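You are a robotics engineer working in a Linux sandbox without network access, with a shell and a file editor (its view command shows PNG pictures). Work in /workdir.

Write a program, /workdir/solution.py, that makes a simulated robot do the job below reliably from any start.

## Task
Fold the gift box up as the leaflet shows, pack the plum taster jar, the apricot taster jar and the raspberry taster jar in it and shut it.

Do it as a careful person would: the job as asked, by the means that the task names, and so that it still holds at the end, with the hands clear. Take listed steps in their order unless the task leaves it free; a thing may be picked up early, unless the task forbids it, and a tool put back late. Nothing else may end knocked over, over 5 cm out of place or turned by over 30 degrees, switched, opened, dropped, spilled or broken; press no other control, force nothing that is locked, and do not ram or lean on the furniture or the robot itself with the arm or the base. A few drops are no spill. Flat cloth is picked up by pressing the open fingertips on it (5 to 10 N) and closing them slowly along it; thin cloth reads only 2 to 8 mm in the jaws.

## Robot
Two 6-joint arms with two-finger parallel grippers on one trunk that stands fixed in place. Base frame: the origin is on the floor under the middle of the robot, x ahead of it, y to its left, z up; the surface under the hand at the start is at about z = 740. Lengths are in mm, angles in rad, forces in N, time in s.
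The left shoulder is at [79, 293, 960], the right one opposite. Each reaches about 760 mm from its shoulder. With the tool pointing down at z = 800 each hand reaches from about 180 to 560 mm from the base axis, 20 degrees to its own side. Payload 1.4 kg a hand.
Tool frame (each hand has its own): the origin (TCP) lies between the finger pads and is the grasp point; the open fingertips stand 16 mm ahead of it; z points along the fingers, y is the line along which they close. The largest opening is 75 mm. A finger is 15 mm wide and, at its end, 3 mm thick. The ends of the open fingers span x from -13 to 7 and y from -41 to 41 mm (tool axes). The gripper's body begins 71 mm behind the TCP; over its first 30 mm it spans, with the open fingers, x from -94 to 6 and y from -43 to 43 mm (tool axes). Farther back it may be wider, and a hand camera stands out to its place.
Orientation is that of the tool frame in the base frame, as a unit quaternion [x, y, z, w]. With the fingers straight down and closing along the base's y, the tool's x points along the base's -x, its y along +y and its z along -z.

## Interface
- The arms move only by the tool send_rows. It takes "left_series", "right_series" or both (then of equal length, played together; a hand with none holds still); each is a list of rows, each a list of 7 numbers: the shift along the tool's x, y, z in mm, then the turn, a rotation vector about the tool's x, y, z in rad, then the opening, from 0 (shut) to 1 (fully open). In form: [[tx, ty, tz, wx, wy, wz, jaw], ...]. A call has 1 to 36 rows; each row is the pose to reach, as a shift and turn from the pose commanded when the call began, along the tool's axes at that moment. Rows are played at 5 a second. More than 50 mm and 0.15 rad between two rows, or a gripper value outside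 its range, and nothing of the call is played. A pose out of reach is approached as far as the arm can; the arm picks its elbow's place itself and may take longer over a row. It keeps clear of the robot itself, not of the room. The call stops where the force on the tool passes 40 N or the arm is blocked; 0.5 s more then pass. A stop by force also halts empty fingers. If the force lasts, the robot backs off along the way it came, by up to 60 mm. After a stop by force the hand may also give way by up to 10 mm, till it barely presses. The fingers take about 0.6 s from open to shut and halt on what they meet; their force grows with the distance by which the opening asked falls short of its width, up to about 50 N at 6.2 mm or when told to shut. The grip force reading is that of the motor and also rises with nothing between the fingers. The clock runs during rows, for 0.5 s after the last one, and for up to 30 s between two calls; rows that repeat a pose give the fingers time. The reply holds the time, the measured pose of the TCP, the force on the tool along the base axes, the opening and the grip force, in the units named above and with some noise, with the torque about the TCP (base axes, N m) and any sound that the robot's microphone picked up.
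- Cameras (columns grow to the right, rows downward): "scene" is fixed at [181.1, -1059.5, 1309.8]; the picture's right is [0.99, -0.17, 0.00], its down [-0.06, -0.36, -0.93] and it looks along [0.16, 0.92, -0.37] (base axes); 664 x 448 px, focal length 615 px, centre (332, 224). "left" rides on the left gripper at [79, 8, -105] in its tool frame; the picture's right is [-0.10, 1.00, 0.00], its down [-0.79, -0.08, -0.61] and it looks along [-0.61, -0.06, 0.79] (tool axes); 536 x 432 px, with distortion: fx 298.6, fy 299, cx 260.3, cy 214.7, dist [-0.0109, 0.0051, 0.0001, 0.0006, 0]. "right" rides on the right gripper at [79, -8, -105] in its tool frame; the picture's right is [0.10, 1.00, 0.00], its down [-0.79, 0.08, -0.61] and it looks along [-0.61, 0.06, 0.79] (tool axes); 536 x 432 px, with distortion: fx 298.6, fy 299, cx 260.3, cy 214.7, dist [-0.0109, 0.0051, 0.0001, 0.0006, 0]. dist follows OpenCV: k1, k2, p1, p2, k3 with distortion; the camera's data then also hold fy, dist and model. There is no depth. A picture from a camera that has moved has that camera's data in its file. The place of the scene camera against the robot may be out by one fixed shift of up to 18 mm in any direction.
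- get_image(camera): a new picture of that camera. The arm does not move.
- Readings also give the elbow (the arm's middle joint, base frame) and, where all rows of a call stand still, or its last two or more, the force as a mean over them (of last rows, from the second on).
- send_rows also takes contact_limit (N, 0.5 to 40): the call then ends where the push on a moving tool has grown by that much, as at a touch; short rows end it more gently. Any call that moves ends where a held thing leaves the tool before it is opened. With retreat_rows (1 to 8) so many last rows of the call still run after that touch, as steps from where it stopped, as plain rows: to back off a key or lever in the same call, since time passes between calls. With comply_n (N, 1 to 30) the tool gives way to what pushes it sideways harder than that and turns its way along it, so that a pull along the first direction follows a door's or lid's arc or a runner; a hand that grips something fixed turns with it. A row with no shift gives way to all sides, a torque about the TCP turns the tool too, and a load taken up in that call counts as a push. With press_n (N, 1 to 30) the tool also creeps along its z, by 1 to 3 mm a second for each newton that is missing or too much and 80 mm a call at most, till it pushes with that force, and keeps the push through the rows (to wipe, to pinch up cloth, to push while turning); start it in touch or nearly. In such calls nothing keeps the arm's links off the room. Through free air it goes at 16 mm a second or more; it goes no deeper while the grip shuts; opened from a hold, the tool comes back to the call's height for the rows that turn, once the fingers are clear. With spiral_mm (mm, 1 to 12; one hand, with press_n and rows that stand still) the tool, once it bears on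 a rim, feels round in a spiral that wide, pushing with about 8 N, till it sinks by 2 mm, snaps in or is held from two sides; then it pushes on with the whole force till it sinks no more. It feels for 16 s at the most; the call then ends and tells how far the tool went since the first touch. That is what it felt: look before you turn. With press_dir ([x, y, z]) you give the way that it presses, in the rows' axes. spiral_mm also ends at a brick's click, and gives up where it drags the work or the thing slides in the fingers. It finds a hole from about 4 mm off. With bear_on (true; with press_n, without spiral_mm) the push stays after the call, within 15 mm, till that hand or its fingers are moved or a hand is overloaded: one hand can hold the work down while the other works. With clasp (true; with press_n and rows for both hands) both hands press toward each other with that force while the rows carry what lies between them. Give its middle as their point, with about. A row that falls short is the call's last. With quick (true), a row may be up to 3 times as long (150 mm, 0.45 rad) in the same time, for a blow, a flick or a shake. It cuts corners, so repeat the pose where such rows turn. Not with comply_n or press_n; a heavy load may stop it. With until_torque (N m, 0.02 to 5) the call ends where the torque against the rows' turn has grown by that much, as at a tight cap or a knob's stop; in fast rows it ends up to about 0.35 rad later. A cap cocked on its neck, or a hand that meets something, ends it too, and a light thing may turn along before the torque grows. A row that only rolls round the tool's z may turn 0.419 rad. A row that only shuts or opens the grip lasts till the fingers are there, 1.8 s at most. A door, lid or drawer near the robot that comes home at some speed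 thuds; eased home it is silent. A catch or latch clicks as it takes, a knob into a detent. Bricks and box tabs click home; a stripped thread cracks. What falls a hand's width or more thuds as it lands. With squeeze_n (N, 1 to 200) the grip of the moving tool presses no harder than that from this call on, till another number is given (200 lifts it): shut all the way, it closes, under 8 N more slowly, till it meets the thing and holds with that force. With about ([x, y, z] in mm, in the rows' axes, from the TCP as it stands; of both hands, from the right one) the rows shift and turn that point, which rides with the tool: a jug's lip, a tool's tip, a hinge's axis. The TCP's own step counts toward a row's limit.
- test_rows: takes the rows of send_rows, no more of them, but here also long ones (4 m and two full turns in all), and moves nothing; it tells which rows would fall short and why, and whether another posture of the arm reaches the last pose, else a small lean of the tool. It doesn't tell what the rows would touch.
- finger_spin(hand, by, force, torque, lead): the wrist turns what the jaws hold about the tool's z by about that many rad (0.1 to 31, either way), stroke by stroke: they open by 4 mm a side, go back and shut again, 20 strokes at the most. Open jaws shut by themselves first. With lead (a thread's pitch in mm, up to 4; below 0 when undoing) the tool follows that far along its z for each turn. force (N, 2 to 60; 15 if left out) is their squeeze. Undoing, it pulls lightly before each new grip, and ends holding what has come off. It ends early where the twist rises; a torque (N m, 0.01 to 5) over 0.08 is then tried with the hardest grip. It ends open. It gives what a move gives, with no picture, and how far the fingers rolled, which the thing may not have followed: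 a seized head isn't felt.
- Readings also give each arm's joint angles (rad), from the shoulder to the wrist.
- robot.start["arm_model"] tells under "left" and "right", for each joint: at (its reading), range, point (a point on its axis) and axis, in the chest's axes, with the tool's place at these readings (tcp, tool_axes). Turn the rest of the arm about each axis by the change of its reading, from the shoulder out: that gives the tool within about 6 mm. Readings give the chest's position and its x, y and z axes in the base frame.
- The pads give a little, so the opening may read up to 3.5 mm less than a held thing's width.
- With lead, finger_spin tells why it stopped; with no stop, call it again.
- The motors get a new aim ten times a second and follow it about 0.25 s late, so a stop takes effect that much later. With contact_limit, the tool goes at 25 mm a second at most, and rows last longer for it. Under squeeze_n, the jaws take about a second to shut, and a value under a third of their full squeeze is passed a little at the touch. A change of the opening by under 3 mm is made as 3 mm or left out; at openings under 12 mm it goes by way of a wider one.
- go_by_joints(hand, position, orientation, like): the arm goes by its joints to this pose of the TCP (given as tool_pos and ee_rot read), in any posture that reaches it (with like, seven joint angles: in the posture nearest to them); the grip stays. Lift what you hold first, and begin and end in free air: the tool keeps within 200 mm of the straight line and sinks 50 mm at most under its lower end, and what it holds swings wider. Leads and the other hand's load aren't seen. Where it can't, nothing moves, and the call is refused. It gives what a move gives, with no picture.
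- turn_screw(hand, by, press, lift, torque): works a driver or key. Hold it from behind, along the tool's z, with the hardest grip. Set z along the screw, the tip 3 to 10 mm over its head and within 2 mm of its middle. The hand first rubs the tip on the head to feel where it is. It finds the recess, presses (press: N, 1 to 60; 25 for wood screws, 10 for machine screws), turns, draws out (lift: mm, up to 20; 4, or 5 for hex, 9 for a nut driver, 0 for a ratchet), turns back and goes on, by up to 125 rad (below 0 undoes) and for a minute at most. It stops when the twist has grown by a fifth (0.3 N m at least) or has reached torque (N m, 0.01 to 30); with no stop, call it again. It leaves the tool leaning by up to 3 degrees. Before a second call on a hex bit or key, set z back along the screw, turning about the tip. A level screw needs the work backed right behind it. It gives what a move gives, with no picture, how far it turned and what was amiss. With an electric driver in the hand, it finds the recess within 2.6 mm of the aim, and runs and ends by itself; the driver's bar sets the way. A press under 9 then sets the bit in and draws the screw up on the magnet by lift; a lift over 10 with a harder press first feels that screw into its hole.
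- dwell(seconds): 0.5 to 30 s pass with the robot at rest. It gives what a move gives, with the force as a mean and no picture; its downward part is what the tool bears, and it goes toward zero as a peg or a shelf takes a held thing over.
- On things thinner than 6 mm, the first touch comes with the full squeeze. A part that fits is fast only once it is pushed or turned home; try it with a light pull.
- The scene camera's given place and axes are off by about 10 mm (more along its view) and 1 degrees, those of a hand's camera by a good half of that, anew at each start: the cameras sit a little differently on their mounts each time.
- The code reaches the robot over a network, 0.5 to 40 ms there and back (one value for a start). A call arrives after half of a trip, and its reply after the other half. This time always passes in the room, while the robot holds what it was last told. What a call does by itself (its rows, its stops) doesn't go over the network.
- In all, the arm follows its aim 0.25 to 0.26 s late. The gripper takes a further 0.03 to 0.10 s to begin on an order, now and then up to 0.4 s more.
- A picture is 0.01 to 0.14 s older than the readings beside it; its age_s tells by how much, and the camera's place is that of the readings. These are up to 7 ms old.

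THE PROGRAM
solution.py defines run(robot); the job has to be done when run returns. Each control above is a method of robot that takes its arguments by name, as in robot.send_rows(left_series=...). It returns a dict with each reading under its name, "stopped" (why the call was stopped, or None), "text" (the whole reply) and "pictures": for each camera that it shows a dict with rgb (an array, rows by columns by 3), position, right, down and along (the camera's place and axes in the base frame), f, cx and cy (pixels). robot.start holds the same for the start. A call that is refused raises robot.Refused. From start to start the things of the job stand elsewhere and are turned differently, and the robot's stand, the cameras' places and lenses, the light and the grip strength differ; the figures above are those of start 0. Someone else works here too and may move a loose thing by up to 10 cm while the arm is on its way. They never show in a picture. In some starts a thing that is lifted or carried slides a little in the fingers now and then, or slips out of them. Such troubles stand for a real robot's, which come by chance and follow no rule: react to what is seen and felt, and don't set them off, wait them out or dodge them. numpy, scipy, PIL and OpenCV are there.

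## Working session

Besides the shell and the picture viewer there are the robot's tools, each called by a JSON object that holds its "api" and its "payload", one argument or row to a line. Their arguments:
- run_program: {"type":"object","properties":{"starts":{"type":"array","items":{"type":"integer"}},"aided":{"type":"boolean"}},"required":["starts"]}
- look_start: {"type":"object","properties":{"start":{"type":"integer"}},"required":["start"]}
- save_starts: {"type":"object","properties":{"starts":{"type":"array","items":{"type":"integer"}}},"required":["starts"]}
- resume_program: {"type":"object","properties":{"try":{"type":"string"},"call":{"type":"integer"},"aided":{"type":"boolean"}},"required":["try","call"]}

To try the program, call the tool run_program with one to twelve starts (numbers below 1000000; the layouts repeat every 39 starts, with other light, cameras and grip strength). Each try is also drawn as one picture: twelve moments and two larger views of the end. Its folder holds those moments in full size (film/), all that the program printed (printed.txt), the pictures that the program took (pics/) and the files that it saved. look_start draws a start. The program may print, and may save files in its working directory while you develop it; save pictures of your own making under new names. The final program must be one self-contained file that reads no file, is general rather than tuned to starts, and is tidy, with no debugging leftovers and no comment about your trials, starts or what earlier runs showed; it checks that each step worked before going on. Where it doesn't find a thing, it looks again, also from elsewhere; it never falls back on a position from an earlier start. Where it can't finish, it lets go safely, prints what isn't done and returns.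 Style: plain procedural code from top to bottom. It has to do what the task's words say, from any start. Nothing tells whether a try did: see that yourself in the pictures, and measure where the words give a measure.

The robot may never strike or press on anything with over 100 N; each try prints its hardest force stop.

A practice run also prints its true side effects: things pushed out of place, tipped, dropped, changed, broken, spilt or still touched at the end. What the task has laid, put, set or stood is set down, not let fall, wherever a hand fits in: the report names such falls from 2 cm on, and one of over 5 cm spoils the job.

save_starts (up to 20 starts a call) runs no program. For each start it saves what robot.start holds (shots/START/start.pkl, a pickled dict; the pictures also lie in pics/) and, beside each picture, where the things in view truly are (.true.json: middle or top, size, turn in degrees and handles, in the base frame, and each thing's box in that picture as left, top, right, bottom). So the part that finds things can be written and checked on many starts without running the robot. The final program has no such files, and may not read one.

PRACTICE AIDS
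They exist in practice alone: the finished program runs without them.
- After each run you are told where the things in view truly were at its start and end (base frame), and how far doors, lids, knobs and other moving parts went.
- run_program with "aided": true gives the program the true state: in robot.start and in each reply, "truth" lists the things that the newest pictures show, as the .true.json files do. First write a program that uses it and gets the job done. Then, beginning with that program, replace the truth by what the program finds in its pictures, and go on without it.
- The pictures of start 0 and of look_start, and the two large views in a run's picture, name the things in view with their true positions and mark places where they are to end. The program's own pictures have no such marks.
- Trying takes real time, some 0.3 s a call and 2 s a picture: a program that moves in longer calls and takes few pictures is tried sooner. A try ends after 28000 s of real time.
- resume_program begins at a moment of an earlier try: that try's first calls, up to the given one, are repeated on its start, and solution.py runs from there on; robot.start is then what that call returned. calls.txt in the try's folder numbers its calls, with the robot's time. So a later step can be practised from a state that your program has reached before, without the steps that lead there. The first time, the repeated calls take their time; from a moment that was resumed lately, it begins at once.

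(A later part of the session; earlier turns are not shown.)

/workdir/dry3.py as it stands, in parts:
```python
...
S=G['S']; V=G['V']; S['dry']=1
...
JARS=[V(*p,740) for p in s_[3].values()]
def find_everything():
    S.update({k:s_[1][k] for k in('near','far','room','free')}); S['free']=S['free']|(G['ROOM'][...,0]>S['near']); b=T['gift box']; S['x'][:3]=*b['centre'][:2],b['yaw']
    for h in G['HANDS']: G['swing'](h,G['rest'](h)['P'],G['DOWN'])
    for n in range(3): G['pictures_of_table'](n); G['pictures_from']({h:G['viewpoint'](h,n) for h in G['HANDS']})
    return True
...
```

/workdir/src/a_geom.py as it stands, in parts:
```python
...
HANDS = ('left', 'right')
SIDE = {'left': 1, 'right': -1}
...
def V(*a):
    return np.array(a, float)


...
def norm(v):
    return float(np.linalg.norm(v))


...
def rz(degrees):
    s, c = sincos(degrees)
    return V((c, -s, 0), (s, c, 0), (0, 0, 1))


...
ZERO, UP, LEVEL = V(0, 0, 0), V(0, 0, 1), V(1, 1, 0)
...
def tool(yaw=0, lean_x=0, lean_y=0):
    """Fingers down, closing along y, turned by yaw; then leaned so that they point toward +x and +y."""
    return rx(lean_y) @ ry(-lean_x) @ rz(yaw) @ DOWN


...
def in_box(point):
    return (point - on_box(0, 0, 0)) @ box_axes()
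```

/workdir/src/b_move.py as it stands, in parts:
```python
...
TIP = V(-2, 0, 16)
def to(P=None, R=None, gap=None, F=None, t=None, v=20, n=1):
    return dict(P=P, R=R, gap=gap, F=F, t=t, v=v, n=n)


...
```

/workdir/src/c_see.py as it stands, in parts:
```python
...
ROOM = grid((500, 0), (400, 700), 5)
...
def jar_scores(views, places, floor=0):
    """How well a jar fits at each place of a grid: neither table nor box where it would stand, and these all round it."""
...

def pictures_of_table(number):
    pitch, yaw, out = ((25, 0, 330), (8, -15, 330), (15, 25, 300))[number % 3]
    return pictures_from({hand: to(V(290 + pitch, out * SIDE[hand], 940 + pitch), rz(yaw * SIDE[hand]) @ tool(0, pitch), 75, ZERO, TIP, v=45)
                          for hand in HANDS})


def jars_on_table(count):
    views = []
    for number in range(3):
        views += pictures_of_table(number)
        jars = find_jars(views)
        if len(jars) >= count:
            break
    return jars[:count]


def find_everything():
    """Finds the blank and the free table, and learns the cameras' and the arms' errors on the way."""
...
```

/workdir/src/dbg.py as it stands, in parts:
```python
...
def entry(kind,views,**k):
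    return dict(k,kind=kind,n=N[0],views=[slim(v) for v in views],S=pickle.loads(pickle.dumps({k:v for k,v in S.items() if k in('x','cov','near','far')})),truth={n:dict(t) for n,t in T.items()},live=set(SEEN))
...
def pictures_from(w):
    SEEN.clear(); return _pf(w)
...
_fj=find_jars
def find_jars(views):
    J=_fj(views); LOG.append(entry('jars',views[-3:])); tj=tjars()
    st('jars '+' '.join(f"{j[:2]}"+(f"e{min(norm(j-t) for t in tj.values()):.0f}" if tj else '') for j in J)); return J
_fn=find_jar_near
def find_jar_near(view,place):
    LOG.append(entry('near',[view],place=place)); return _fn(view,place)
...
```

```bash
cd /workdir; python3 - <<'E'
import re
p='src/c_see.py'; s=open(p).read()
a=s.index('def find_jars(views):'); b=s.index('def find_jar_near')
s=s[:a]+'''def find_jars(rounds):
    """The places where jars seem to stand on the table in any of these rounds of views, the surest first."""
    possible = (np.abs(in_box(ROOM)) > V(120, 76, 1)).any(2) & (ROOM[..., 0] > S['near'] + 10) & (S['room'] > 15)
    score, jars = np.max([jar_scores(views, ROOM) for views in rounds], axis=0) * possible, []
    while score.max() > .3 and len(jars) < 3:
        jars.append(ROOM.reshape(-1, 3)[score.argmax()])
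        score[np.linalg.norm(ROOM - jars[-1], axis=2) < 60] = 0
    return jars


'''+s[b:]
a=s.index('def pictures_of_table'); b=s.index('def find_everything')
s=s[:a]+'''def pictures_of_table(number):
    pitch, yaw, out = ((25, 0, 330), (-4, 0, 330), (12, 25, 320), (8, -20, 300))[number]
    return pictures_from({hand: to(V(290 + pitch, out * SIDE[hand], 940 + pitch), rz(yaw * SIDE[hand]) @ tool(0, pitch), 75, ZERO, TIP, v=45)
                          for hand in HANDS})


def jars_on_table(count):
    rounds = []
    for number in range(4):
        rounds.append(pictures_of_table(number))
        jars = find_jars(rounds)
        if len(jars) >= count:
            break
    return jars[:count]


'''+s[b:]
open(p,'w').write(s)
p='src/dbg.py'; s=open(p).read()
s=s.replace("J=_fj(views); LOG.append(entry('jars',views[-3:]))","J=_fj(views); LOG.append(entry('jars',views[-1]))")
open(p,'w').write(s)
E
sed -i 's/for n in range(3): G\[.pictures_of_table.\](n)/for n in range(4): G["pictures_of_table"](n)/' dry3.py; ./mk2 dbg; python3 dry3.py 5 -c 2>&1 | cut -c1-220 | head -60
```

```text
=== find_everything
=== clear_the_room
  park [380. 445.]  park [ 395. -420.]  park [490. 420.]=== place_blank
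goal [390. -55.   0.]
drag [390. -55.   0.] [  0. 235. 115. -80.]
  touch [('job', 1482), ('place_blank', 987)] l tuck:tip+,tip-
  touch [('job', 1482), ('place_blank', 987)] r rfe:tip+,tip-
  touch [('job', 1482), ('place_blank', 987)] l tuck:tip+,tip- lid:tip-
  touch [('job', 1482), ('place_blank', 987)] r rfe:tip+ ri:tip+
  touch [('job', 1482), ('place_blank', 987)] l lid:tip+,tip-
=== raise_long_walls
  touch [('job', 1482), ('raise_long_walls', 1146)] r base:tip+ front:tip-
  touch [('job', 1482), ('raise_long_walls', 1146)] r base:tip+ front:tip+,tip-
  touch [('job', 1482), ('raise_long_walls', 1146)] r base:tip+
  touch [('job', 1482), ('raise_long_walls', 1148)] l lid:tip- tuck:tip+
  touch [('job', 1482), ('raise_long_walls', 1148)] l lid:tip- tuck:tip+,tip-
  touch [('job', 1482), ('raise_long_walls', 1148)] l lid:tip-
  touch [('job', 1482), ('raise_long_walls', 1150)] r base:tip+,tip- front:fing-
  touch [('job', 1482), ('raise_long_walls', 1150)] l tuck:tip+
  touch [('job', 1482), ('raise_long_walls', 1150)] l tuck:tip+
  touch [('job', 1482), ('raise_long_walls', 1150)] r base:tip+,tip- front:fing-,tip-
  touch [('job', 1482), ('raise_long_walls', 1152)] r base:tip+,tip- front:fing-
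  touch [('job', 1482), ('raise_long_walls', 1152)] l lid:body,fing+,tip+,tip-,wrist tuck:body,cam,motor,wrist back:tip+,tip- lw:cam
  touch [('job', 1482), ('raise_long_walls', 1152)] r base:tip+,tip- front:fing-,tip-
  touch [('job', 1482), ('raise_long_walls', 1152)] l lid:body,fing+,fing-,tip+ tuck:body,fing+,fing-,wrist
  touch [('job', 1482), ('raise_long_walls', 1154)] l base:tip-
  touch [('job', 1482), ('raise_long_walls', 1154)] r front:tip-
  touch [('job', 1482), ('raise_long_walls', 1154)] r front:tip-
  touch [('job', 1482), ('raise_long_walls', 1154)] l base:tip-
   !! [('raise_long_walls', 1154), ('fold_front_wall', 1129)] {'gap': -1.96} (12, 21)
=== turn_box
  touch [('job', 1482), ('turn_box', 1180)] l front:fing-,tip+
  touch [('job', 1482), ('turn_box', 1180)] l front:fing-,tip- lw:body,cam lid:body,cam,fing+ back:fing+,fing-,tip+,tip- tuck:wrist
  touch [('job', 1482), ('turn_box', 1180)] l back:fing+ lid:fing+,fing- tuck:body,fing+,wrist lw:fing-
=== fold_ears
  touch [('job', 1482), ('fold_ears', 1273)] l lo:tip- lt:tip- li:tip+
  touch [('job', 1482), ('fold_ears', 1273)] l lo:tip- lt:tip- li:tip+,tip- tuck:motor
  touch [('job', 1482), ('fold_ears', 1273)] l lo:tip- lt:tip- tuck:motor
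  touch [('job', 1482), ('fold_ears', 1273)] r ro:tip+ rt:tip+ ri:tip-
  touch [('job', 1482), ('fold_ears', 1273)] r ro:tip+ rt:tip+ ri:tip+,tip- tuck:motor lid:motor
  touch [('job', 1482), ('fold_ears', 1273)] r lid:motor tuck:motor ro:tip+ rt:tip+
  touch [('job', 1482), ('fold_ears', 1278)] r base:tip+,tip- tuck:motor
  touch [('job', 1482), ('fold_ears', 1278)] l lfe:fing+,tip+,tip- lw:motor
  touch [('job', 1482), ('fold_ears', 1278)] l lbe:fing-,tip+,tip- li:cam
  touch [('job', 1482), ('fold_ears', 1278)] l li:cam
  touch [('job', 1482), ('fold_ears', 1278)] r base:tip+,tip- tuck:motor
  touch [('job', 1482), ('fold_ears', 1278)] l base:tip+
  touch [('job', 1482), ('fold_ears', 1278)] r rfe:fing-,tip+,tip- rw:motor
  touch [('job', 1482), ('fold_ears', 1278)] r rbe:fing+,tip+,tip- ri:cam
  touch [('job', 1482), ('fold_ears', 1278)] r ri:cam
  touch [('job', 1482), ('fold_ears', 1278)] l base:tip+
  touch [('job', 1482), ('fold_ears', 1281)] r rw:fing+ rfe:fing-,tip- rbe:fing+
  touch [('job', 1482), ('fold_ears', 1281)] r rfe:fing- rbe:fing+
  touch [('job', 1482), ('fold_ears', 1281)] r rbe:fing+ rw:fing+ rfe:fing-
  touch [('job', 1482), ('fold_ears', 1281)] r rfe:fing- rbe:fing+
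=== fold_sides
  touch [('job', 1482), ('fold_sides', 1302)] l tuck:motor base:tip+
  touch [('job', 1482), ('fold_sides', 1302)] r ri:fing-
  touch [('job', 1482), ('fold_sides', 1302)] r ri:tip-
  touch [('job', 1482), ('fold_sides', 1302)] l base:tip+ tuck:motor
```

{"api": "run_program", "payload": {
  "starts": [0,1,2,3,5,7,19,22],
  "aided": true
}}

```text
start 0: the program ran to its end; ended at 830 s after 403 calls; force stops 0; side effects: none; picture: runs/073_start0/film.png
truly, at the start (base frame, mm): gift box middle [316.0, -24.0, 741.0], turned -96.0 degrees; plum taster jar middle [383.0, 301.0, 758.0], turned 151.0 degrees; gift box inside top [320.0, -24.0, 743.0], turned -96.0 degrees; apricot taster jar middle [292.0, 261.0, 758.0], turned 42.0 degrees; raspberry taster jar middle [445.0, -259.0, 758.0], turned -2.0 degrees; gift box left inner wall middle [336.0, 163.0, 741.0], turned to 0.0 degrees (shut 90.0, open 0.0); gift box left wall top middle [333.0, 132.0, 741.0], turned to 0.0 degrees (shut 90.0, open 0.0); gift box right outer wall middle [303.0, -149.0, 741.0], turned to -0.0 degrees (shut 90.0, open 0.0); gift box left outer wall middle [330.0, 102.0, 741.0], turned to -0.0 degrees (shut 90.0, open 0.0); gift box back wall middle [397.0, -32.0, 741.0], turned to -0.0 degrees (shut 90.0, open 0.0); gift box right back ear middle [383.0, -150.0, 741.0], turned to 0.0 degrees (shut 90.0, open 0.0); gift box right wall top middle [299.0, -179.0, 741.0], turned to 0.0 degrees (shut 90.0, open 0.0); gift box left back ear middle [409.0, 86.0, 741.0], turned to 0.0 degrees (shut 90.0, open 0.0); gift box front wall middle [235.0, -15.0, 741.0], turned to 0.0 degrees (shut 90.0, open 0.0); gift box right front ear middle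 [224.0, -133.0, 741.0], turned to -0.0 degrees (shut 90.0, open 0.0); gift box right inner wall middle [296.0, -210.0, 741.0], turned to 0.0 degrees (shut 90.0, open 0.0)
truly, at the end (base frame, mm): gift box middle [400.0, 0.0, 741.0], turned -97.0 degrees; plum taster jar middle [380.0, 40.0, 761.0], turned 152.0 degrees; gift box inside top [404.0, -1.0, 743.0], turned -97.0 degrees; apricot taster jar middle [414.0, 0.0, 761.0], turned 49.0 degrees; raspberry taster jar middle [370.0, -33.0, 761.0], turned -23.0 degrees; gift box right lid wing middle [395.0, -87.0, 828.0], turned to 90.2 degrees (shut 90.0, open 0.0); gift box right wall top middle [389.0, -95.0, 796.0], turned to 94.0 degrees (shut 90.0, open 0.0); gift box left lid wing middle [416.0, 86.0, 828.0], turned to 89.3 degrees (shut 90.0, open 0.0); gift box left wall top middle [412.0, 94.0, 796.0], turned to 93.5 degrees (shut 90.0, open 0.0); gift box right outer wall middle [388.0, -98.0, 769.0], turned to 89.5 degrees (shut 90.0, open 0.0); gift box right inner wall middle [389.0, -91.0, 769.0], turned to 85.3 degrees (shut 90.0, open 0.0); gift box left outer wall middle [412.0, 97.0, 769.0], turned to 89.5 degrees (shut 90.0, open 0.0); gift box tuck flap middle [372.0, 3.0, 867.0], turned to 88.5 degrees (shut 90.0, open 0.0); gift box lid middle [422.0, -3.0, 839.0], turned to 35.3 degrees (shut 90.0, open 0.0); gift box front wall middle [346.0, 6.0, 769.0], turned to 89.6 degrees (shut 90.0, open 0.0); gift box back wall middle [453.0, -7.0, 769.0], turned to 91.0 degrees (shut 90.0, open 0.0)
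truly, parts that move: gift box left inner wall turns from 90 (shut) to 0 (open) degrees: 0 at the start, -0.1 to 107.7 on the way, 85.8 at the end; gift box left wall top turns from 90 (shut) to 0 (open) degrees: 0 at the start, 0 to 98.4 on the way, 93.5 at the end; gift box right outer wall turns from 90 (shut) to 0 (open) degrees: -0 at the start, -0.2 to 91.1 on the way, 89.5 at the end; gift box left outer wall turns from 90 (shut) to 0 (open) degrees: -0 at the start, -0.2 to 90.7 on the way, 89.5 at the end; gift box back wall turns from 90 (shut) to 0 (open) degrees: -0 at the start, -0.1 to 150 on the way, 91 at the end; gift box right back ear turns from 90 (shut) to 0 (open) degrees: 0 at the start, -29.5 to 160.7 on the way, 89.5 at the end; gift box right wall top turns from 90 (shut) to 0 (open) degrees: 0 at the start, 0 to 94.6 on the way, 94 at the end; gift box left back ear turns from 90 (shut) to 0 (open) degrees: 0 at the start, -29.5 to 165.1 on the way, 89.5 at the end

start 1: the program ran to its end; ended at 746 s after 360 calls; force stops 0; side effects: none; picture: runs/073_start1/film.png
truly, at the start (base frame, mm): gift box middle [333.0, -15.0, 741.0], turned 19.0 degrees; plum taster jar middle [287.0, 446.0, 758.0], turned 143.0 degrees; gift box inside top [332.0, -11.0, 743.0], turned 19.0 degrees; apricot taster jar middle [366.0, 535.0, 758.0], turned 147.0 degrees; raspberry taster jar middle [297.0, -209.0, 758.0], turned 153.0 degrees; gift box back wall middle [306.0, 62.0, 741.0], turned to -0.0 degrees (shut 90.0, open 0.0); gift box left back ear middle [195.0, 21.0, 741.0], turned to 0.0 degrees (shut 90.0, open 0.0); gift box left outer wall middle [214.0, -57.0, 741.0], turned to -0.0 degrees (shut 90.0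, open 0.0); gift box left wall top middle [185.0, -67.0, 741.0], turned to -0.0 degrees (shut 90.0, open 0.0); gift box front wall middle [360.0, -92.0, 741.0], turned to -0.0 degrees (shut 90.0, open 0.0); gift box lid middle [280.0, 137.0, 741.0], turned to -0.0 degrees (shut 90.0, open 0.0); gift box left lid wing middle [178.0, 103.0, 741.0], turned to 0.0 degrees (shut 90.0, open 0.0); gift box left front ear middle [248.0, -130.0, 741.0], turned to -0.0 degrees (shut 90.0, open 0.0); gift box tuck flap middle [254.0, 209.0, 741.0], turned to -0.0 degrees (shut 90.0, open 0.0); gift box left inner wall middle [157.0, -77.0, 741.0], turned to -0.0 degrees (shut 90.0, open 0.0); gift box right lid wing middle [380.0, 173.0, 741.0], turned to 0.0 degrees (shut 90.0, open 0.0)
truly, at the end (base frame, mm): gift box right wall top middle [436.0, -126.0, 796.0], turned to 93.1 degrees (shut 90.0, open 0.0); gift box right outer wall middle [436.0, -129.0, 769.0], turned to 89.5 degrees (shut 90.0, open 0.0); gift box right inner wall middle [436.0, -122.0, 769.0], turned to 86.2 degrees (shut 90.0, open 0.0); gift box right lid wing middle [436.0, -118.0, 774.0], turned to 90.0 degrees (shut 90.0, open 0.0); gift box left wall top middle [429.0, 65.0, 796.0], turned to 94.3 degrees (shut 90.0, open 0.0); gift box left outer wall middle [429.0, 68.0, 769.0], turned to 89.5 degrees (shut 90.0, open 0.0); gift box left inner wall middle [429.0, 61.0, 769.0], turned to 84.9 degrees (shut 90.0, open 0.0); gift box front wall middle [378.0, -33.0, 769.0], turned to 89.1 degrees (shut 90.0, open 0.0); gift box left lid wing middle [429.0, 56.0, 774.0], turned to 90.0 degrees (shut 90.0, open 0.0); gift box tuck flap middle [381.0, -33.0, 768.0], turned to 88.3 degrees (shut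 90.0, open 0.0); gift box lid middle [433.0, -31.0, 794.0], turned to 91.2 degrees (shut 90.0, open 0.0); gift box back wall middle [486.0, -29.0, 769.0], turned to 91.3 degrees (shut 90.0, open 0.0)
truly, parts that move: gift box back wall turns from 90 (shut) to 0 (open) degrees: -0 at the start, -0.1 to 150.4 on the way, 91.3 at the end; gift box left back ear turns from 90 (shut) to 0 (open) degrees: 0 at the start, -31.1 to 165.1 on the way, 89.5 at the end; gift box left outer wall turns from 90 (shut) to 0 (open) degrees: -0 at the start, -0.2 to 90.4 on the way, 89.5 at the end; gift box left wall top turns from 90 (shut) to 0 (open) degrees: -0 at the start, -0.1 to 99 on the way, 94.3 at the end; gift box front wall turns from 90 (shut) to 0 (open) degrees: -0 at the start, -0 to 148.9 on the way, 89.1 at the end; gift box lid turns from 90 (shut) to 0 (open) degrees: -0 at the start, -5.7 to 91.2 on the way, 91.2 at the end; gift box left lid wing turns from 90 (shut) to 0 (open) degrees: 0 at the start, 0 to 172 on the way, 90 at the end; gift box left front ear turns from 90 (shut) to 0 (open) degrees: -0 at the start, -27.3 to 169.5 on the way, 89.5 at the end

start 2: the program ran to its end; ended at 754 s after 365 calls; force stops 0; side effects: none; picture: runs/073_start2/film.png
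truly, at the start (base frame, mm): gift box middle [417.0, -24.0, 741.0], turned -61.0 degrees; plum taster jar middle [490.0, 249.0, 758.0], turned -83.0 degrees; gift box inside top [420.0, -22.0, 743.0], turned -61.0 degrees; apricot taster jar middle [570.0, 197.0, 758.0], turned -153.0 degrees; raspberry taster jar middle [475.0, -300.0, 758.0], turned -170.0 degrees; gift box left inner wall middle [325.0, 139.0, 741.0], turned to 0.0 degrees (shut 90.0, open 0.0); gift box left wall top middle [340.0, 112.0, 741.0], turned to 0.0 degrees (shut 90.0, open 0.0); gift box left outer wall middle [355.0, 85.0, 741.0], turned to -0.0 degrees (shut 90.0, open 0.0); gift box left back ear middle [428.0, 118.0, 741.0], turned to 0.0 degrees (shut 90.0, open 0.0); gift box left front ear middle [289.0, 39.0, 741.0], turned to -0.0 degrees (shut 90.0, open 0.0); gift box left lid wing middle [506.0, 149.0, 741.0], turned to 0.0 degrees (shut 90.0, open 0.0); gift box front wall middle [346.0, -64.0, 741.0], turned to 0.0 degrees (shut 90.0, open 0.0); gift box right front ear middle [405.0, -167.0, 741.0], turned to -0.0 degrees (shut 90.0, open 0.0); gift box back wall middle [488.0, 16.0, 741.0], turned to -0.0 degrees (shut 90.0, open 0.0); gift box lid middle [558.0, 55.0, 741.0], turned to -0.0 degrees (shut 90.0, open 0.0); gift box right outer wall middle [479.0, -134.0, 741.0], turned to -0.0 degrees (shut 90.0, open 0.0)
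truly, at the end (base frame, mm): gift box right wall top middle [444.0, -124.0, 796.0], turned to 93.8 degrees (shut 90.0, open 0.0); gift box right outer wall middle [444.0, -127.0, 769.0], turned to 89.5 degrees (shut 90.0, open 0.0); gift box right inner wall middle [444.0, -120.0, 769.0], turned to 85.4 degrees (shut 90.0, open 0.0); gift box left wall top middle [435.0, 67.0, 796.0], turned to 93.5 degrees (shut 90.0, open 0.0); gift box left outer wall middle [435.0, 70.0, 769.0], turned to 89.5 degrees (shut 90.0, open 0.0); gift box front wall middle [385.0, -31.0, 769.0], turned to 89.1 degrees (shut 90.0, open 0.0); gift box tuck flap middle [388.0, -31.0, 768.0], turned to 88.3 degrees (shut 90.0, open 0.0); gift box left inner wall middle [435.0, 63.0, 769.0], turned to 85.7 degrees (shut 90.0, open 0.0); gift box left lid wing middle [436.0, 58.0, 774.0], turned to 90.2 degrees (shut 90.0, open 0.0); gift box lid middle [440.0, -29.0, 794.0], turned to 91.2 degrees (shut 90.0, open 0.0); gift box back wall middle [493.0, -26.0, 769.0], turned to 91.3 degrees (shut 90.0, open 0.0)
truly, parts that move: gift box left inner wall turns from 90 (shut) to 0 (open) degrees: 0 at the start, -0.1 to 104.9 on the way, 85.7 at the end; gift box left wall top turns from 90 (shut) to 0 (open) degrees: 0 at the start, -0.3 to 98.9 on the way, 93.5 at the end; gift box left outer wall turns from 90 (shut) to 0 (open) degrees: -0 at the start, -0.2 to 90.6 on the way, 89.5 at the end; gift box left back ear turns from 90 (shut) to 0 (open) degrees: 0 at the start, -29.7 to 165.4 on the way, 89.5 at the end; gift box left front ear turns from 90 (shut) to 0 (open) degrees: -0 at the start, -25.7 to 170.6 on the way, 89.5 at the end; gift box left lid wing turns from 90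 (shut) to 0 (open) degrees: 0 at the start, 0 to 172 on the way, 90.2 at the end; gift box front wall turns from 90 (shut) to 0 (open) degrees: 0 at the start, 0 to 148.4 on the way, 89.1 at the end; gift box right front ear turns from 90 (shut) to 0 (open) degrees: -0 at the start, -25.7 to 165.8 on the way, 89.4 at the end

start 3: the program ran to its end; ended at 760 s after 363 calls; force stops 0; side effects: none; picture: runs/073_start3/film.png
truly, at the start (base frame, mm): gift box middle [295.0, 102.0, 741.0], turned -107.0 degrees; plum taster jar middle [407.0, 353.0, 758.0], turned 118.0 degrees; gift box inside top [299.0, 101.0, 743.0], turned -107.0 degrees; apricot taster jar middle [526.0, 339.0, 758.0], turned 1.0 degrees; raspberry taster jar middle [252.0, -133.0, 758.0], turned 63.0 degrees; gift box right outer wall middle [259.0, -19.0, 741.0], turned to -0.0 degrees (shut 90.0, open 0.0); gift box right wall top middle [250.0, -49.0, 741.0], turned to 0.0 degrees (shut 90.0, open 0.0); gift box right inner wall middle [242.0, -78.0, 741.0], turned to 0.0 degrees (shut 90.0, open 0.0); gift box right back ear middle [338.0, -35.0, 741.0], turned to 0.0 degrees (shut 90.0, open 0.0); gift box right front ear middle [185.0, 11.0, 741.0], turned to -0.0 degrees (shut 90.0, open 0.0); gift box back wall middle [374.0, 78.0, 741.0], turned to -0.0 degrees (shut 90.0, open 0.0); gift box right lid wing middle [420.0, -47.0, 741.0], turned to 0.0 degrees (shut 90.0, open 0.0); gift box front wall middle [218.0, 125.0, 741.0], turned to 0.0 degrees (shut 90.0, open 0.0); gift box lid middle [450.0, 55.0, 741.0], turned to -0.0 degrees (shut 90.0, open 0.0); gift box left inner wall middle [349.0, 281.0, 741.0], turned to 0.0 degrees (shut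 90.0, open 0.0); gift box left wall top middle [340.0, 252.0, 741.0], turned to 0.0 degrees (shut 90.0, open 0.0)
truly, at the end (base frame, mm): gift box left wall top middle [434.0, 102.0, 796.0], turned to 94.1 degrees (shut 90.0, open 0.0); gift box right wall top middle [433.0, -88.0, 796.0], turned to 93.3 degrees (shut 90.0, open 0.0); gift box left outer wall middle [434.0, 105.0, 769.0], turned to 89.5 degrees (shut 90.0, open 0.0); gift box left inner wall middle [434.0, 98.0, 769.0], turned to 85.1 degrees (shut 90.0, open 0.0); gift box left lid wing middle [435.0, 94.0, 774.0], turned to 90.2 degrees (shut 90.0, open 0.0); gift box right outer wall middle [433.0, -92.0, 769.0], turned to 89.5 degrees (shut 90.0, open 0.0); gift box right inner wall middle [433.0, -85.0, 769.0], turned to 86.0 degrees (shut 90.0, open 0.0); gift box right lid wing middle [433.0, -80.0, 774.0], turned to 90.0 degrees (shut 90.0, open 0.0); gift box front wall middle [379.0, 7.0, 769.0], turned to 89.1 degrees (shut 90.0, open 0.0); gift box tuck flap middle [382.0, 7.0, 768.0], turned to 88.4 degrees (shut 90.0, open 0.0); gift box lid middle [434.0, 7.0, 794.0], turned to 91.2 degrees (shut 90.0, open 0.0); gift box back wall middle [487.0, 6.0, 769.0], turned to 91.3 degrees (shut 90.0, open 0.0)
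truly, parts that move: gift box right outer wall turns from 90 (shut) to 0 (open) degrees: -0 at the start, -0.2 to 90.6 on the way, 89.5 at the end; gift box right wall top turns from 90 (shut) to 0 (open) degrees: 0 at the start, 0 to 95.4 on the way, 93.3 at the end; gift box right inner wall turns from 90 (shut) to 0 (open) degrees: 0 at the start, 0 to 110.9 on the way, 86 at the end; gift box right back ear turns from 90 (shut) to 0 (open) degrees: 0 at the start, -30 to 164.5 on the way, 89.5 at the end; gift box right front ear turns from 90 (shut) to 0 (open) degrees: -0 at the start, -26 to 169.4 on the way, 89.4 at the end; gift box back wall turns from 90 (shut) to 0 (open) degrees: -0 at the start, -0 to 150.2 on the way, 91.3 at the end; gift box right lid wing turns from 90 (shut) to 0 (open) degrees: 0 at the start, 0 to 172 on the way, 90 at the end; gift box front wall turns from 90 (shut) to 0 (open) degrees: 0 at the start, 0 to 148.4 on the way, 89.1 at the end

start 5: the program ran to its end; ended at 755 s after 371 calls; force stops 0; side effects: none; picture: runs/073_start5/film.png
truly, at the start (base frame, mm): gift box middle [291.0, 11.0, 741.0], turned -26.0 degrees; plum taster jar middle [253.0, 357.0, 758.0], turned -90.0 degrees; gift box inside top [293.0, 14.0, 743.0], turned -26.0 degrees; apricot taster jar middle [428.0, 345.0, 758.0], turned -45.0 degrees; raspberry taster jar middle [393.0, -235.0, 758.0], turned 84.0 degrees; gift box right front ear middle [362.0, -113.0, 741.0], turned to -0.0 degrees (shut 90.0, open 0.0); gift box front wall middle [255.0, -62.0, 741.0], turned to 0.0 degrees (shut 90.0, open 0.0); gift box right outer wall middle [404.0, -45.0, 741.0], turned to -0.0 degrees (shut 90.0, open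 0.0); gift box left lid wing middle [267.0, 204.0, 741.0], turned to 0.0 degrees (shut 90.0, open 0.0); gift box tuck flap middle [397.0, 224.0, 741.0], turned to -0.0 degrees (shut 90.0, open 0.0); gift box right wall top middle [432.0, -59.0, 741.0], turned to 0.0 degrees (shut 90.0, open 0.0); gift box right inner wall middle [459.0, -72.0, 741.0], turned to 0.0 degrees (shut 90.0, open 0.0); gift box lid middle [363.0, 156.0, 741.0], turned to -0.0 degrees (shut 90.0, open 0.0); gift box right back ear middle [433.0, 30.0, 741.0], turned to 0.0 degrees (shut 90.0, open 0.0); gift box back wall middle [328.0, 84.0, 741.0], turned to -0.0 degrees (shut 90.0, open 0.0); gift box left front ear middle [150.0, -9.0, 741.0], turned to -0.0 degrees (shut 90.0, open 0.0)
truly, at the end (base frame, mm): gift box right wall top middle [423.0, -127.0, 796.0], turned to 92.0 degrees (shut 90.0, open 0.0); gift box right outer wall middle [423.0, -130.0, 769.0], turned to 89.5 degrees (shut 90.0, open 0.0); gift box right inner wall middle [423.0, -123.0, 769.0], turned to 87.2 degrees (shut 90.0, open 0.0); gift box right lid wing middle [424.0, -119.0, 774.0], turned to 89.7 degrees (shut 90.0, open 0.0); gift box left wall top middle [429.0, 63.0, 796.0], turned to 93.4 degrees (shut 90.0, open 0.0); gift box left outer wall middle [429.0, 67.0, 769.0], turned to 89.5 degrees (shut 90.0, open 0.0); gift box left inner wall middle [429.0, 60.0, 769.0], turned to 85.8 degrees (shut 90.0, open 0.0); gift box left lid wing middle [429.0, 55.0, 774.0], turned to 89.5 degrees (shut 90.0, open 0.0); gift box front wall middle [372.0, -30.0, 769.0], turned to 89.1 degrees (shut 90.0, open 0.0); gift box tuck flap middle [375.0, -30.0, 768.0], turned to 88.4 degrees (shut 90.0, open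 0.0); gift box lid middle [426.0, -32.0, 794.0], turned to 91.1 degrees (shut 90.0, open 0.0); gift box back wall middle [479.0, -34.0, 769.0], turned to 91.4 degrees (shut 90.0, open 0.0)
truly, parts that move: gift box right front ear turns from 90 (shut) to 0 (open) degrees: -0 at the start, -27.1 to 169.1 on the way, 89.4 at the end; gift box front wall turns from 90 (shut) to 0 (open) degrees: 0 at the start, 0 to 148.7 on the way, 89.1 at the end; gift box right outer wall turns from 90 (shut) to 0 (open) degrees: -0 at the start, -0.2 to 91.2 on the way, 89.5 at the end; gift box left lid wing turns from 90 (shut) to 0 (open) degrees: 0 at the start, 0 to 172 on the way, 89.5 at the end; gift box tuck flap turns from 90 (shut) to 0 (open) degrees: -0 at the start, -0 to 143.7 on the way, 88.4 at the end; gift box right wall top turns from 90 (shut) to 0 (open) degrees: 0 at the start, 0 to 94 on the way, 92 at the end; gift box right inner wall turns from 90 (shut) to 0 (open) degrees: 0 at the start, -0.1 to 111.5 on the way, 87.2 at the end; gift box lid turns from 90 (shut) to 0 (open) degrees: -0 at the start, -5.8 to 91.1 on the way, 91.1 at the end

start 7: the program ran to its end; ended at 1170 s after 593 calls; force stops 7, the hardest at 43 N; side effects: none; picture: runs/073_start7/film.png
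truly, at the start (base frame, mm): gift box middle [335.0, 66.0, 741.0], turned -89.0 degrees; plum taster jar middle [453.0, 370.0, 758.0], turned 124.0 degrees; gift box inside top [339.0, 66.0, 743.0], turned -89.0 degrees; apricot taster jar middle [570.0, 417.0, 758.0], turned -39.0 degrees; raspberry taster jar middle [465.0, -207.0, 758.0], turned -98.0 degrees; gift box right front ear middle [256.0, -53.0, 741.0], turned to -0.0 degrees (shut 90.0, open 0.0); gift box right outer wall middle [336.0, -60.0, 741.0], turned to -0.0 degrees (shut 90.0, open 0.0); gift box right wall top middle [337.0, -90.0, 741.0], turned to 0.0 degrees (shut 90.0, open 0.0); gift box front wall middle [254.0, 65.0, 741.0], turned to -0.0 degrees (shut 90.0, open 0.0); gift box right inner wall middle [337.0, -121.0, 741.0], turned to 0.0 degrees (shut 90.0, open 0.0); gift box right back ear middle [416.0, -51.0, 741.0], turned to 0.0 degrees (shut 90.0, open 0.0); gift box left inner wall middle [333.0, 254.0, 741.0], turned to 0.0 degrees (shut 90.0, open 0.0); gift box back wall middle [417.0, 67.0, 741.0], turned to -0.0 degrees (shut 90.0, open 0.0); gift box left wall top middle [333.0, 223.0, 741.0], turned to 0.0 degrees (shut 90.0, open 0.0); gift box left outer wall middle [333.0, 192.0, 741.0], turned to -0.0 degrees (shut 90.0, open 0.0); gift box left front ear middle [253.0, 184.0, 741.0], turned to -0.0 degrees (shut 90.0, open 0.0)
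truly, at the end (base frame, mm): gift box right wall top middle [433.0, -144.0, 796.0], turned to 92.9 degrees (shut 90.0, open 0.0); gift box right outer wall middle [433.0, -147.0, 769.0], turned to 89.5 degrees (shut 90.0, open 0.0); gift box right inner wall middle [433.0, -140.0, 769.0], turned to 86.4 degrees (shut 90.0, open 0.0); gift box front wall middle [380.0, -48.0, 769.0], turned to 89.1 degrees (shut 90.0, open 0.0); gift box tuck flap middle [383.0, -48.0, 768.0], turned to 88.4 degrees (shut 90.0, open 0.0); gift box lid middle [435.0, -48.0, 794.0], turned to 91.1 degrees (shut 90.0, open 0.0); gift box left wall top middle [435.0, 47.0, 797.0], turned to 85.8 degrees (shut 90.0, open 0.0); gift box left outer wall middle [435.0, 50.0, 769.0], turned to 89.5 degrees (shut 90.0, open 0.0); gift box left inner wall middle [435.0, 43.0, 770.0], turned to 93.4 degrees (shut 90.0, open 0.0); gift box left lid wing middle [436.0, 39.0, 774.0], turned to 88.9 degrees (shut 90.0, open 0.0); gift box back wall middle [488.0, -49.0, 769.0], turned to 91.4 degrees (shut 90.0, open 0.0)
truly, parts that move: gift box right front ear turns from 90 (shut) to 0 (open) degrees: -0 at the start, -27.8 to 172 on the way, 89.5 at the end; gift box right outer wall turns from 90 (shut) to 0 (open) degrees: -0 at the start, -0.1 to 94.8 on the way, 89.5 at the end; gift box right wall top turns from 90 (shut) to 0 (open) degrees: 0 at the start, 0 to 95 on the way, 92.9 at the end; gift box front wall turns from 90 (shut) to 0 (open) degrees: -0 at the start, -0 to 148.9 on the way, 89.1 at the end; gift box right inner wall turns from 90 (shut) to 0 (open) degrees: 0 at the start, -0.1 to 112.4 on the way, 86.4 at the end; gift box right back ear turns from 90 (shut)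 to 0 (open) degrees: 0 at the start, -26.6 to 165.9 on the way, 89.5 at the end; gift box left inner wall turns from 90 (shut) to 0 (open) degrees: 0 at the start, -0.1 to 111.2 on the way, 93.4 at the end; gift box back wall turns from 90 (shut) to 0 (open) degrees: -0 at the start, -0.1 to 148.8 on the way, 91.4 at the end

start 19: the program ran to its end; ended at 971 s after 470 calls; force stops 1, the hardest at 40 N; side effects: none; picture: runs/073_start19/film.png
truly, at the start (base frame, mm): gift box middle [471.0, 159.0, 741.0], turned -104.0 degrees; plum taster jar middle [439.0, 356.0, 758.0], turned 5.0 degrees; gift box inside top [475.0, 158.0, 743.0], turned -104.0 degrees; apricot taster jar middle [630.0, 378.0, 758.0], turned -137.0 degrees; raspberry taster jar middle [529.0, -187.0, 758.0], turned 27.0 degrees; gift box right front ear middle [364.0, 64.0, 741.0], turned to -0.0 degrees (shut 90.0, open 0.0); gift box right inner wall middle [425.0, -23.0, 741.0], turned to 0.0 degrees (shut 90.0, open 0.0); gift box right wall top middle [432.0, 7.0, 741.0], turned to 0.0 degrees (shut 90.0, open 0.0); gift box right outer wall middle [440.0, 36.0, 741.0], turned to -0.0 degrees (shut 90.0, open 0.0); gift box left front ear middle [423.0, 293.0, 741.0], turned to -0.0 degrees (shut 90.0, open 0.0); gift box front wall middle [393.0, 179.0, 741.0], turned to 0.0 degrees (shut 90.0, open 0.0); gift box right back ear middle [519.0, 24.0, 741.0], turned to 0.0 degrees (shut 90.0, open 0.0); gift box left outer wall middle [503.0, 281.0, 741.0], turned to -0.0 degrees (shut 90.0, open 0.0); gift box left wall top middle [510.0, 310.0, 741.0], turned to 0.0 degrees (shut 90.0, open 0.0); gift box left inner wall middle [518.0, 340.0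, 741.0], turned to 0.0 degrees (shut 90.0, open 0.0); gift box back wall middle [550.0, 138.0, 741.0], turned to -0.0 degrees (shut 90.0, open 0.0)
truly, at the end (base frame, mm): gift box middle [433.0, -14.0, 741.0], turned -108.0 degrees; plum taster jar middle [449.0, -5.0, 761.0], turned -41.0 degrees; apricot taster jar middle [422.0, 27.0, 761.0], turned -155.0 degrees; raspberry taster jar middle [414.0, -73.0, 764.0], turned 60.0 degrees; gift box right lid wing middle [452.0, -133.0, 850.0], turned to -1.1 degrees (shut 90.0, open 0.0); gift box right wall top middle [403.0, -104.0, 796.0], turned to 92.5 degrees (shut 90.0, open 0.0); gift box right outer wall middle [402.0, -108.0, 769.0], turned to 89.5 degrees (shut 90.0, open 0.0); gift box right inner wall middle [404.0, -101.0, 769.0], turned to 86.7 degrees (shut 90.0, open 0.0); gift box left wall top middle [462.0, 76.0, 796.0], turned to 93.0 degrees (shut 90.0, open 0.0); gift box left lid wing middle [501.0, 68.0, 850.0], turned to 54.2 degrees (shut 90.0, open 0.0); gift box left outer wall middle [463.0, 80.0, 769.0], turned to 89.5 degrees (shut 90.0, open 0.0); gift box left inner wall middle [461.0, 73.0, 769.0], turned to 86.3 degrees (shut 90.0, open 0.0); gift box tuck flap middle [482.0, -30.0, 925.0], turned to 10.5 degrees (shut 90.0, open 0.0); gift box lid middle [485.0, -31.0, 849.0], turned to -0.4 degrees (shut 90.0, open 0.0); gift box front wall middle [381.0, 3.0, 769.0], turned to 89.0 degrees (shut 90.0, open 0.0); gift box left back ear middle [491.0, 67.0, 768.0], turned to 89.5 degrees (shut 90.0, open 0.0)
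truly, parts that move: gift box right front ear turns from 90 (shut) to 0 (open) degrees: -0 at the start, -28.4 to 162 on the way, 89.5 at the end; gift box right inner wall turns from 90 (shut) to 0 (open) degrees: 0 at the start, -0.1 to 111 on the way, 86.7 at the end; gift box right wall top turns from 90 (shut) to 0 (open) degrees: 0 at the start, 0 to 94.4 on the way, 92.5 at the end; gift box right outer wall turns from 90 (shut) to 0 (open) degrees: -0 at the start, -0.2 to 91.6 on the way, 89.5 at the end; gift box left front ear turns from 90 (shut) to 0 (open) degrees: -0 at the start, -28.4 to 169.7 on the way, 89.5 at the end; gift box front wall turns from 90 (shut) to 0 (open) degrees: 0 at the start, 0 to 149.4 on the way, 89 at the end; gift box right back ear turns from 90 (shut) to 0 (open) degrees: 0 at the start, -77.6 to 172 on the way, 89.5 at the end; gift box left outer wall turns from 90 (shut) to 0 (open) degrees: -0 at the start, -0.2 to 90.4 on the way, 89.5 at the end

start 22: the program ran to its end; ended at 796 s after 382 calls; force stops 1, the hardest at 40 N; side effects: none; picture: runs/073_start22/film.png
truly, at the start (base frame, mm): gift box middle [264.0, 17.0, 741.0], turned -121.0 degrees; plum taster jar middle [379.0, 276.0, 758.0], turned -174.0 degrees; gift box inside top [268.0, 15.0, 743.0], turned -121.0 degrees; apricot taster jar middle [502.0, 172.0, 758.0], turned 149.0 degrees; raspberry taster jar middle [386.0, -404.0, 758.0], turned 178.0 degrees; gift box right back ear middle [271.0, -126.0, 741.0], turned to 0.0 degrees (shut 90.0, open 0.0); gift box left outer wall middle [330.0, 124.0, 741.0], turned to -0.0 degrees (shut 90.0, open 0.0); gift box right lid wing middle [347.0, -159.0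, 741.0], turned to 0.0 degrees (shut 90.0, open 0.0); gift box left wall top middle [346.0, 151.0, 741.0], turned to 0.0 degrees (shut 90.0, open 0.0); gift box left front ear middle [258.0, 160.0, 741.0], turned to -0.0 degrees (shut 90.0, open 0.0); gift box left inner wall middle [362.0, 177.0, 741.0], turned to 0.0 degrees (shut 90.0, open 0.0); gift box back wall middle [334.0, -26.0, 741.0], turned to -0.0 degrees (shut 90.0, open 0.0); gift box left back ear middle [394.0, 76.0, 741.0], turned to 0.0 degrees (shut 90.0, open 0.0); gift box lid middle [402.0, -67.0, 741.0], turned to -0.0 degrees (shut 90.0, open 0.0); gift box right outer wall middle [199.0, -91.0, 741.0], turned to -0.0 degrees (shut 90.0, open 0.0); gift box right wall top middle [183.0, -117.0, 741.0], turned to 0.0 degrees (shut 90.0, open 0.0)
truly, at the end (base frame, mm): gift box right wall top middle [437.0, -117.0, 796.0], turned to 93.0 degrees (shut 90.0, open 0.0); gift box right outer wall middle [437.0, -121.0, 769.0], turned to 89.5 degrees (shut 90.0, open 0.0); gift box right inner wall middle [437.0, -114.0, 769.0], turned to 86.2 degrees (shut 90.0, open 0.0); gift box right lid wing middle [438.0, -109.0, 774.0], turned to 89.8 degrees (shut 90.0, open 0.0); gift box left wall top middle [436.0, 73.0, 796.0], turned to 93.4 degrees (shut 90.0, open 0.0); gift box left outer wall middle [436.0, 76.0, 769.0], turned to 89.5 degrees (shut 90.0, open 0.0); gift box left inner wall middle [436.0, 69.0, 769.0], turned to 85.8 degrees (shut 90.0, open 0.0); gift box left lid wing middle [437.0, 65.0, 774.0], turned to 90.4 degrees (shut 90.0, open 0.0); gift box front wall middle [382.0, -22.0, 769.0], turned to 89.1 degrees (shut 90.0, open 0.0); gift box tuck flap middle [385.0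, -22.0, 768.0], turned to 88.3 degrees (shut 90.0, open 0.0); gift box lid middle [437.0, -22.0, 794.0], turned to 91.2 degrees (shut 90.0, open 0.0); gift box back wall middle [490.0, -22.0, 769.0], turned to 91.3 degrees (shut 90.0, open 0.0)
truly, parts that move: gift box right back ear turns from 90 (shut) to 0 (open) degrees: 0 at the start, -29.1 to 161.9 on the way, 89.5 at the end; gift box left outer wall turns from 90 (shut) to 0 (open) degrees: -0 at the start, -0.2 to 90.4 on the way, 89.5 at the end; gift box right lid wing turns from 90 (shut) to 0 (open) degrees: 0 at the start, 0 to 172 on the way, 89.8 at the end; gift box left wall top turns from 90 (shut) to 0 (open) degrees: 0 at the start, 0 to 98.2 on the way, 93.4 at the end; gift box left front ear turns from 90 (shut) to 0 (open) degrees: -0 at the start, -34 to 164 on the way, 89.5 at the end; gift box left inner wall turns from 90 (shut) to 0 (open) degrees: 0 at the start, 0 to 106.4 on the way, 85.8 at the end; gift box back wall turns from 90 (shut) to 0 (open) degrees: -0 at the start, -0.1 to 149.8 on the way, 91.3 at the end; gift box left back ear turns from 90 (shut) to 0 (open) degrees: 0 at the start, -29.1 to 164.4 on the way, 89.5 at the end
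```

```bash
cd /workdir; python3 sm.py 073
```

```text
== 073_start0 |find_ever#0 |clear_the#10 Pl Pl Pr |place_bla#54 d d |raise_lon#75 pl pl pr llr fbwr ffwl |turn_box#161 cbr |fold_ears#170 pl pr lfse rfse dwir |fold_side#223 rrs rrs lrs lrs |pack_jars#278 Pl Pl Pr |fold_wing#335 fwhr fwhl |shut_box#355 slr slr HALT slr HALT
     #382 SHORT left row 24 (row 24: the arm would meet the robot's body; short by 8.0 mm and 0.035 r
     #393 SHORT left row 24 (row 24: the arm would meet the robot's body; short by 13.0 mm and 0.07 r
     Not done: shutting the lid
     end t=732 real=836 box=[400 0 -97] pjar=[380 40 761] ajar=[414 0 761] rjar=[370 -33 761] front=90 tuck=88 back=90 lid=35 lo=89 ro=91 rw=90 lw=89
== 073_start1 |find_ever#0 |clear_the#10 Pr Pl |place_bla#41 d d |raise_lon#61 pr pl lll fbwl ffwr |turn_box#137 cbl |fold_ears#146 pl pr lfse rfse dwir |fold_side#199 rrs rrs lrs lrs |pack_jars#262 Pl Pl Pr |fold_wing#317 fwhr fwhl |shut_box#337 slr
     The box is folded, packed and shut.
     end t=694 real=773 box=[432 -31 -88] pjar=[452 -26 761] ajar=[403 4 761] rjar=[417 -65 761] front=89 tuck=88 back=90 lid=91 ro=90 lo=90 rw=90 lw=90
== 073_start2 |find_ever#0 |clear_the#10 Pr Pl Pl |place_bla#54 d d |raise_lon#74 pr pl lll fbwl ffwr |turn_box#150 cbl |fold_ears#159 pl pr lfse rfse dwir |fold_side#214 rrs rrs lrs lrs |pack_jars#268 Pl Pl Pr |fold_wing#323 fwhr fwhl |shut_box#343 slr
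     The box is folded, packed and shut.
     end t=703 real=771 box=[440 -29 -87] pjar=[411 3 761] ajar=[454 -27 761] rjar=[416 -66 761] front=90 tuck=88 back=91 lid=91 ro=89 lo=90 rw=90 lw=90
== 073_start3 |find_ever#0 |clear_the#10 Pr Pl Pl |place_bla#54 d d |raise_lon#74 pl pr llr fbwr ffwl |turn_box#150 cbr |fold_ears#159 pl pr lfse rfse dwir |fold_side#212 rrs rrs lrs lrs |pack_jars#266 Pl Pl Pr |fold_wing#321 fwhr fwhl |shut_box#341 slr
     The box is folded, packed and shut.
     end t=708 real=821 box=[434 7 -90] pjar=[447 5 761] ajar=[409 40 761] rjar=[414 -27 761] front=89 tuck=88 back=91 lid=91 lo=90 ro=90 rw=90 lw=90
== 073_start5 |find_ever#0 |clear_the#10 Pl Pr Pl |place_bla#58 d |raise_lon#67 pr pl lll fbwl ffwr |turn_box#143 cbl |fold_ears#152 pl pr lfse rfse dwir |fold_side#205 rrs rrs lrs lrs |pack_jars#272 Pl Pl Pr |fold_wing#327 fwhr fwhl |shut_box#347 slr
     The box is folded, packed and shut.
     end t=701 real=840 box=[426 -32 -92] pjar=[442 -37 761] ajar=[401 8 761] rjar=[404 -68 761] front=89 tuck=89 back=91 lid=91 ro=89 lo=90 rw=90 lw=90
== 073_start7 |find_ever#0 |clear_the#10 Pl Pr Pr Pl |place_bla#67 d d d |raise_lon#96 pr HALT pr pl lll fbwl ffwr HALT ffwr |turn_box#199 cbl |fold_ears#208 pl pr lfse rfse dwir |fold_side#262 rrs rrs HALT rrs HALT rrs HALT rrs lrs lrs HALT lrs HALT |pack_jars#485 Pl Pl Pr |fold_wing#540 fwhr fwhl fwhl |shut_box#570 slr
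     #33 STOP row 5 (right hand): the held thing left the tool; the commanded pose
     #123 STOP row 17 (right hand): the force on the tool passed its limit at 40 N (
     #176 STOP row 17 (right hand): the force on the tool passed its limit at 40 N (
     #275 STOP row 5 (right hand): the force on the tool passed its limit at 40 N (t
     #292 STOP row 6 (right hand): the force on the tool passed its limit at 43 N (t
     #345 STOP row 8 (right hand): the force on the tool passed its limit at 40 N (t
     #457 STOP row 6 (left hand): the force on the tool passed its limit at 40 N (th
     #474 STOP row 10 (left hand): the force on the tool passed its limit at 40 N (t SOUND click, click
     The box is folded, packed and shut.
     end t=1118 real=1288 box=[434 -48 -91] pjar=[444 -47 761] ajar=[409 -10 761] rjar=[421 -84 761] front=90 tuck=88 back=91 lid=91 ro=89 lo=90 rw=89 lw=88
== 073_start19 |find_ever#0 |clear_the#10 Pl Pr Pl |place_bla#54 d d d |raise_lon#83 pl pl pr llr fbwr ffwl HALT fbwr ffwl HALT fbwr ffwl |turn_box#212 cbr |fold_ears#221 pl pr lfse rfse dwir |fold_side#274 rrs rrs lrs lrs |pack_jars#331 Pl Pl Pr |fold_wing#410 fwhr fwhr fwhr fwhl HALT fwhl fwhl
     #158 STOP row 36 (right hand): the arm was blocked (hand on something outside);
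     #179 STOP row 36 (right hand): the arm was blocked (hand on something outside);
     #441 STOP row 32 (right hand): the force on the tool passed its limit at 40 N (
     Not done: folding the lid's wings, shutting the lid
     end t=801 real=1027 box=[433 -14 -108] pjar=[449 -5 761] ajar=[422 27 761] rjar=[414 -73 764]t90 front=85 tuck=10 back=90 lid=-0 rw=-1 ro=90 lo=90 lw=54
== 073_start22 |find_ever#0 |clear_the#10 Pl Pl |place_bla#41 d d d |raise_lon#71 pr HALT pr pl lll fbwl ffwr |turn_box#161 cbl |fold_ears#170 pl pr lfse rfse dwir |fold_side#223 rrs rrs lrs lrs |pack_jars#283 Pl Pl Pr |fold_wing#338 fwhr fwhl |shut_box#358 slr
     #98 STOP row 2 (right hand): the force on the tool passed its limit at 40 N (t
     The box is folded, packed and shut.
     end t=742 real=812 box=[437 -22 -90] pjar=[450 -25 761] ajar=[409 13 761] rjar=[413 -59 761] front=89 tuck=88 back=91 lid=91 ro=90 lo=89 rw=90 lw=90
```

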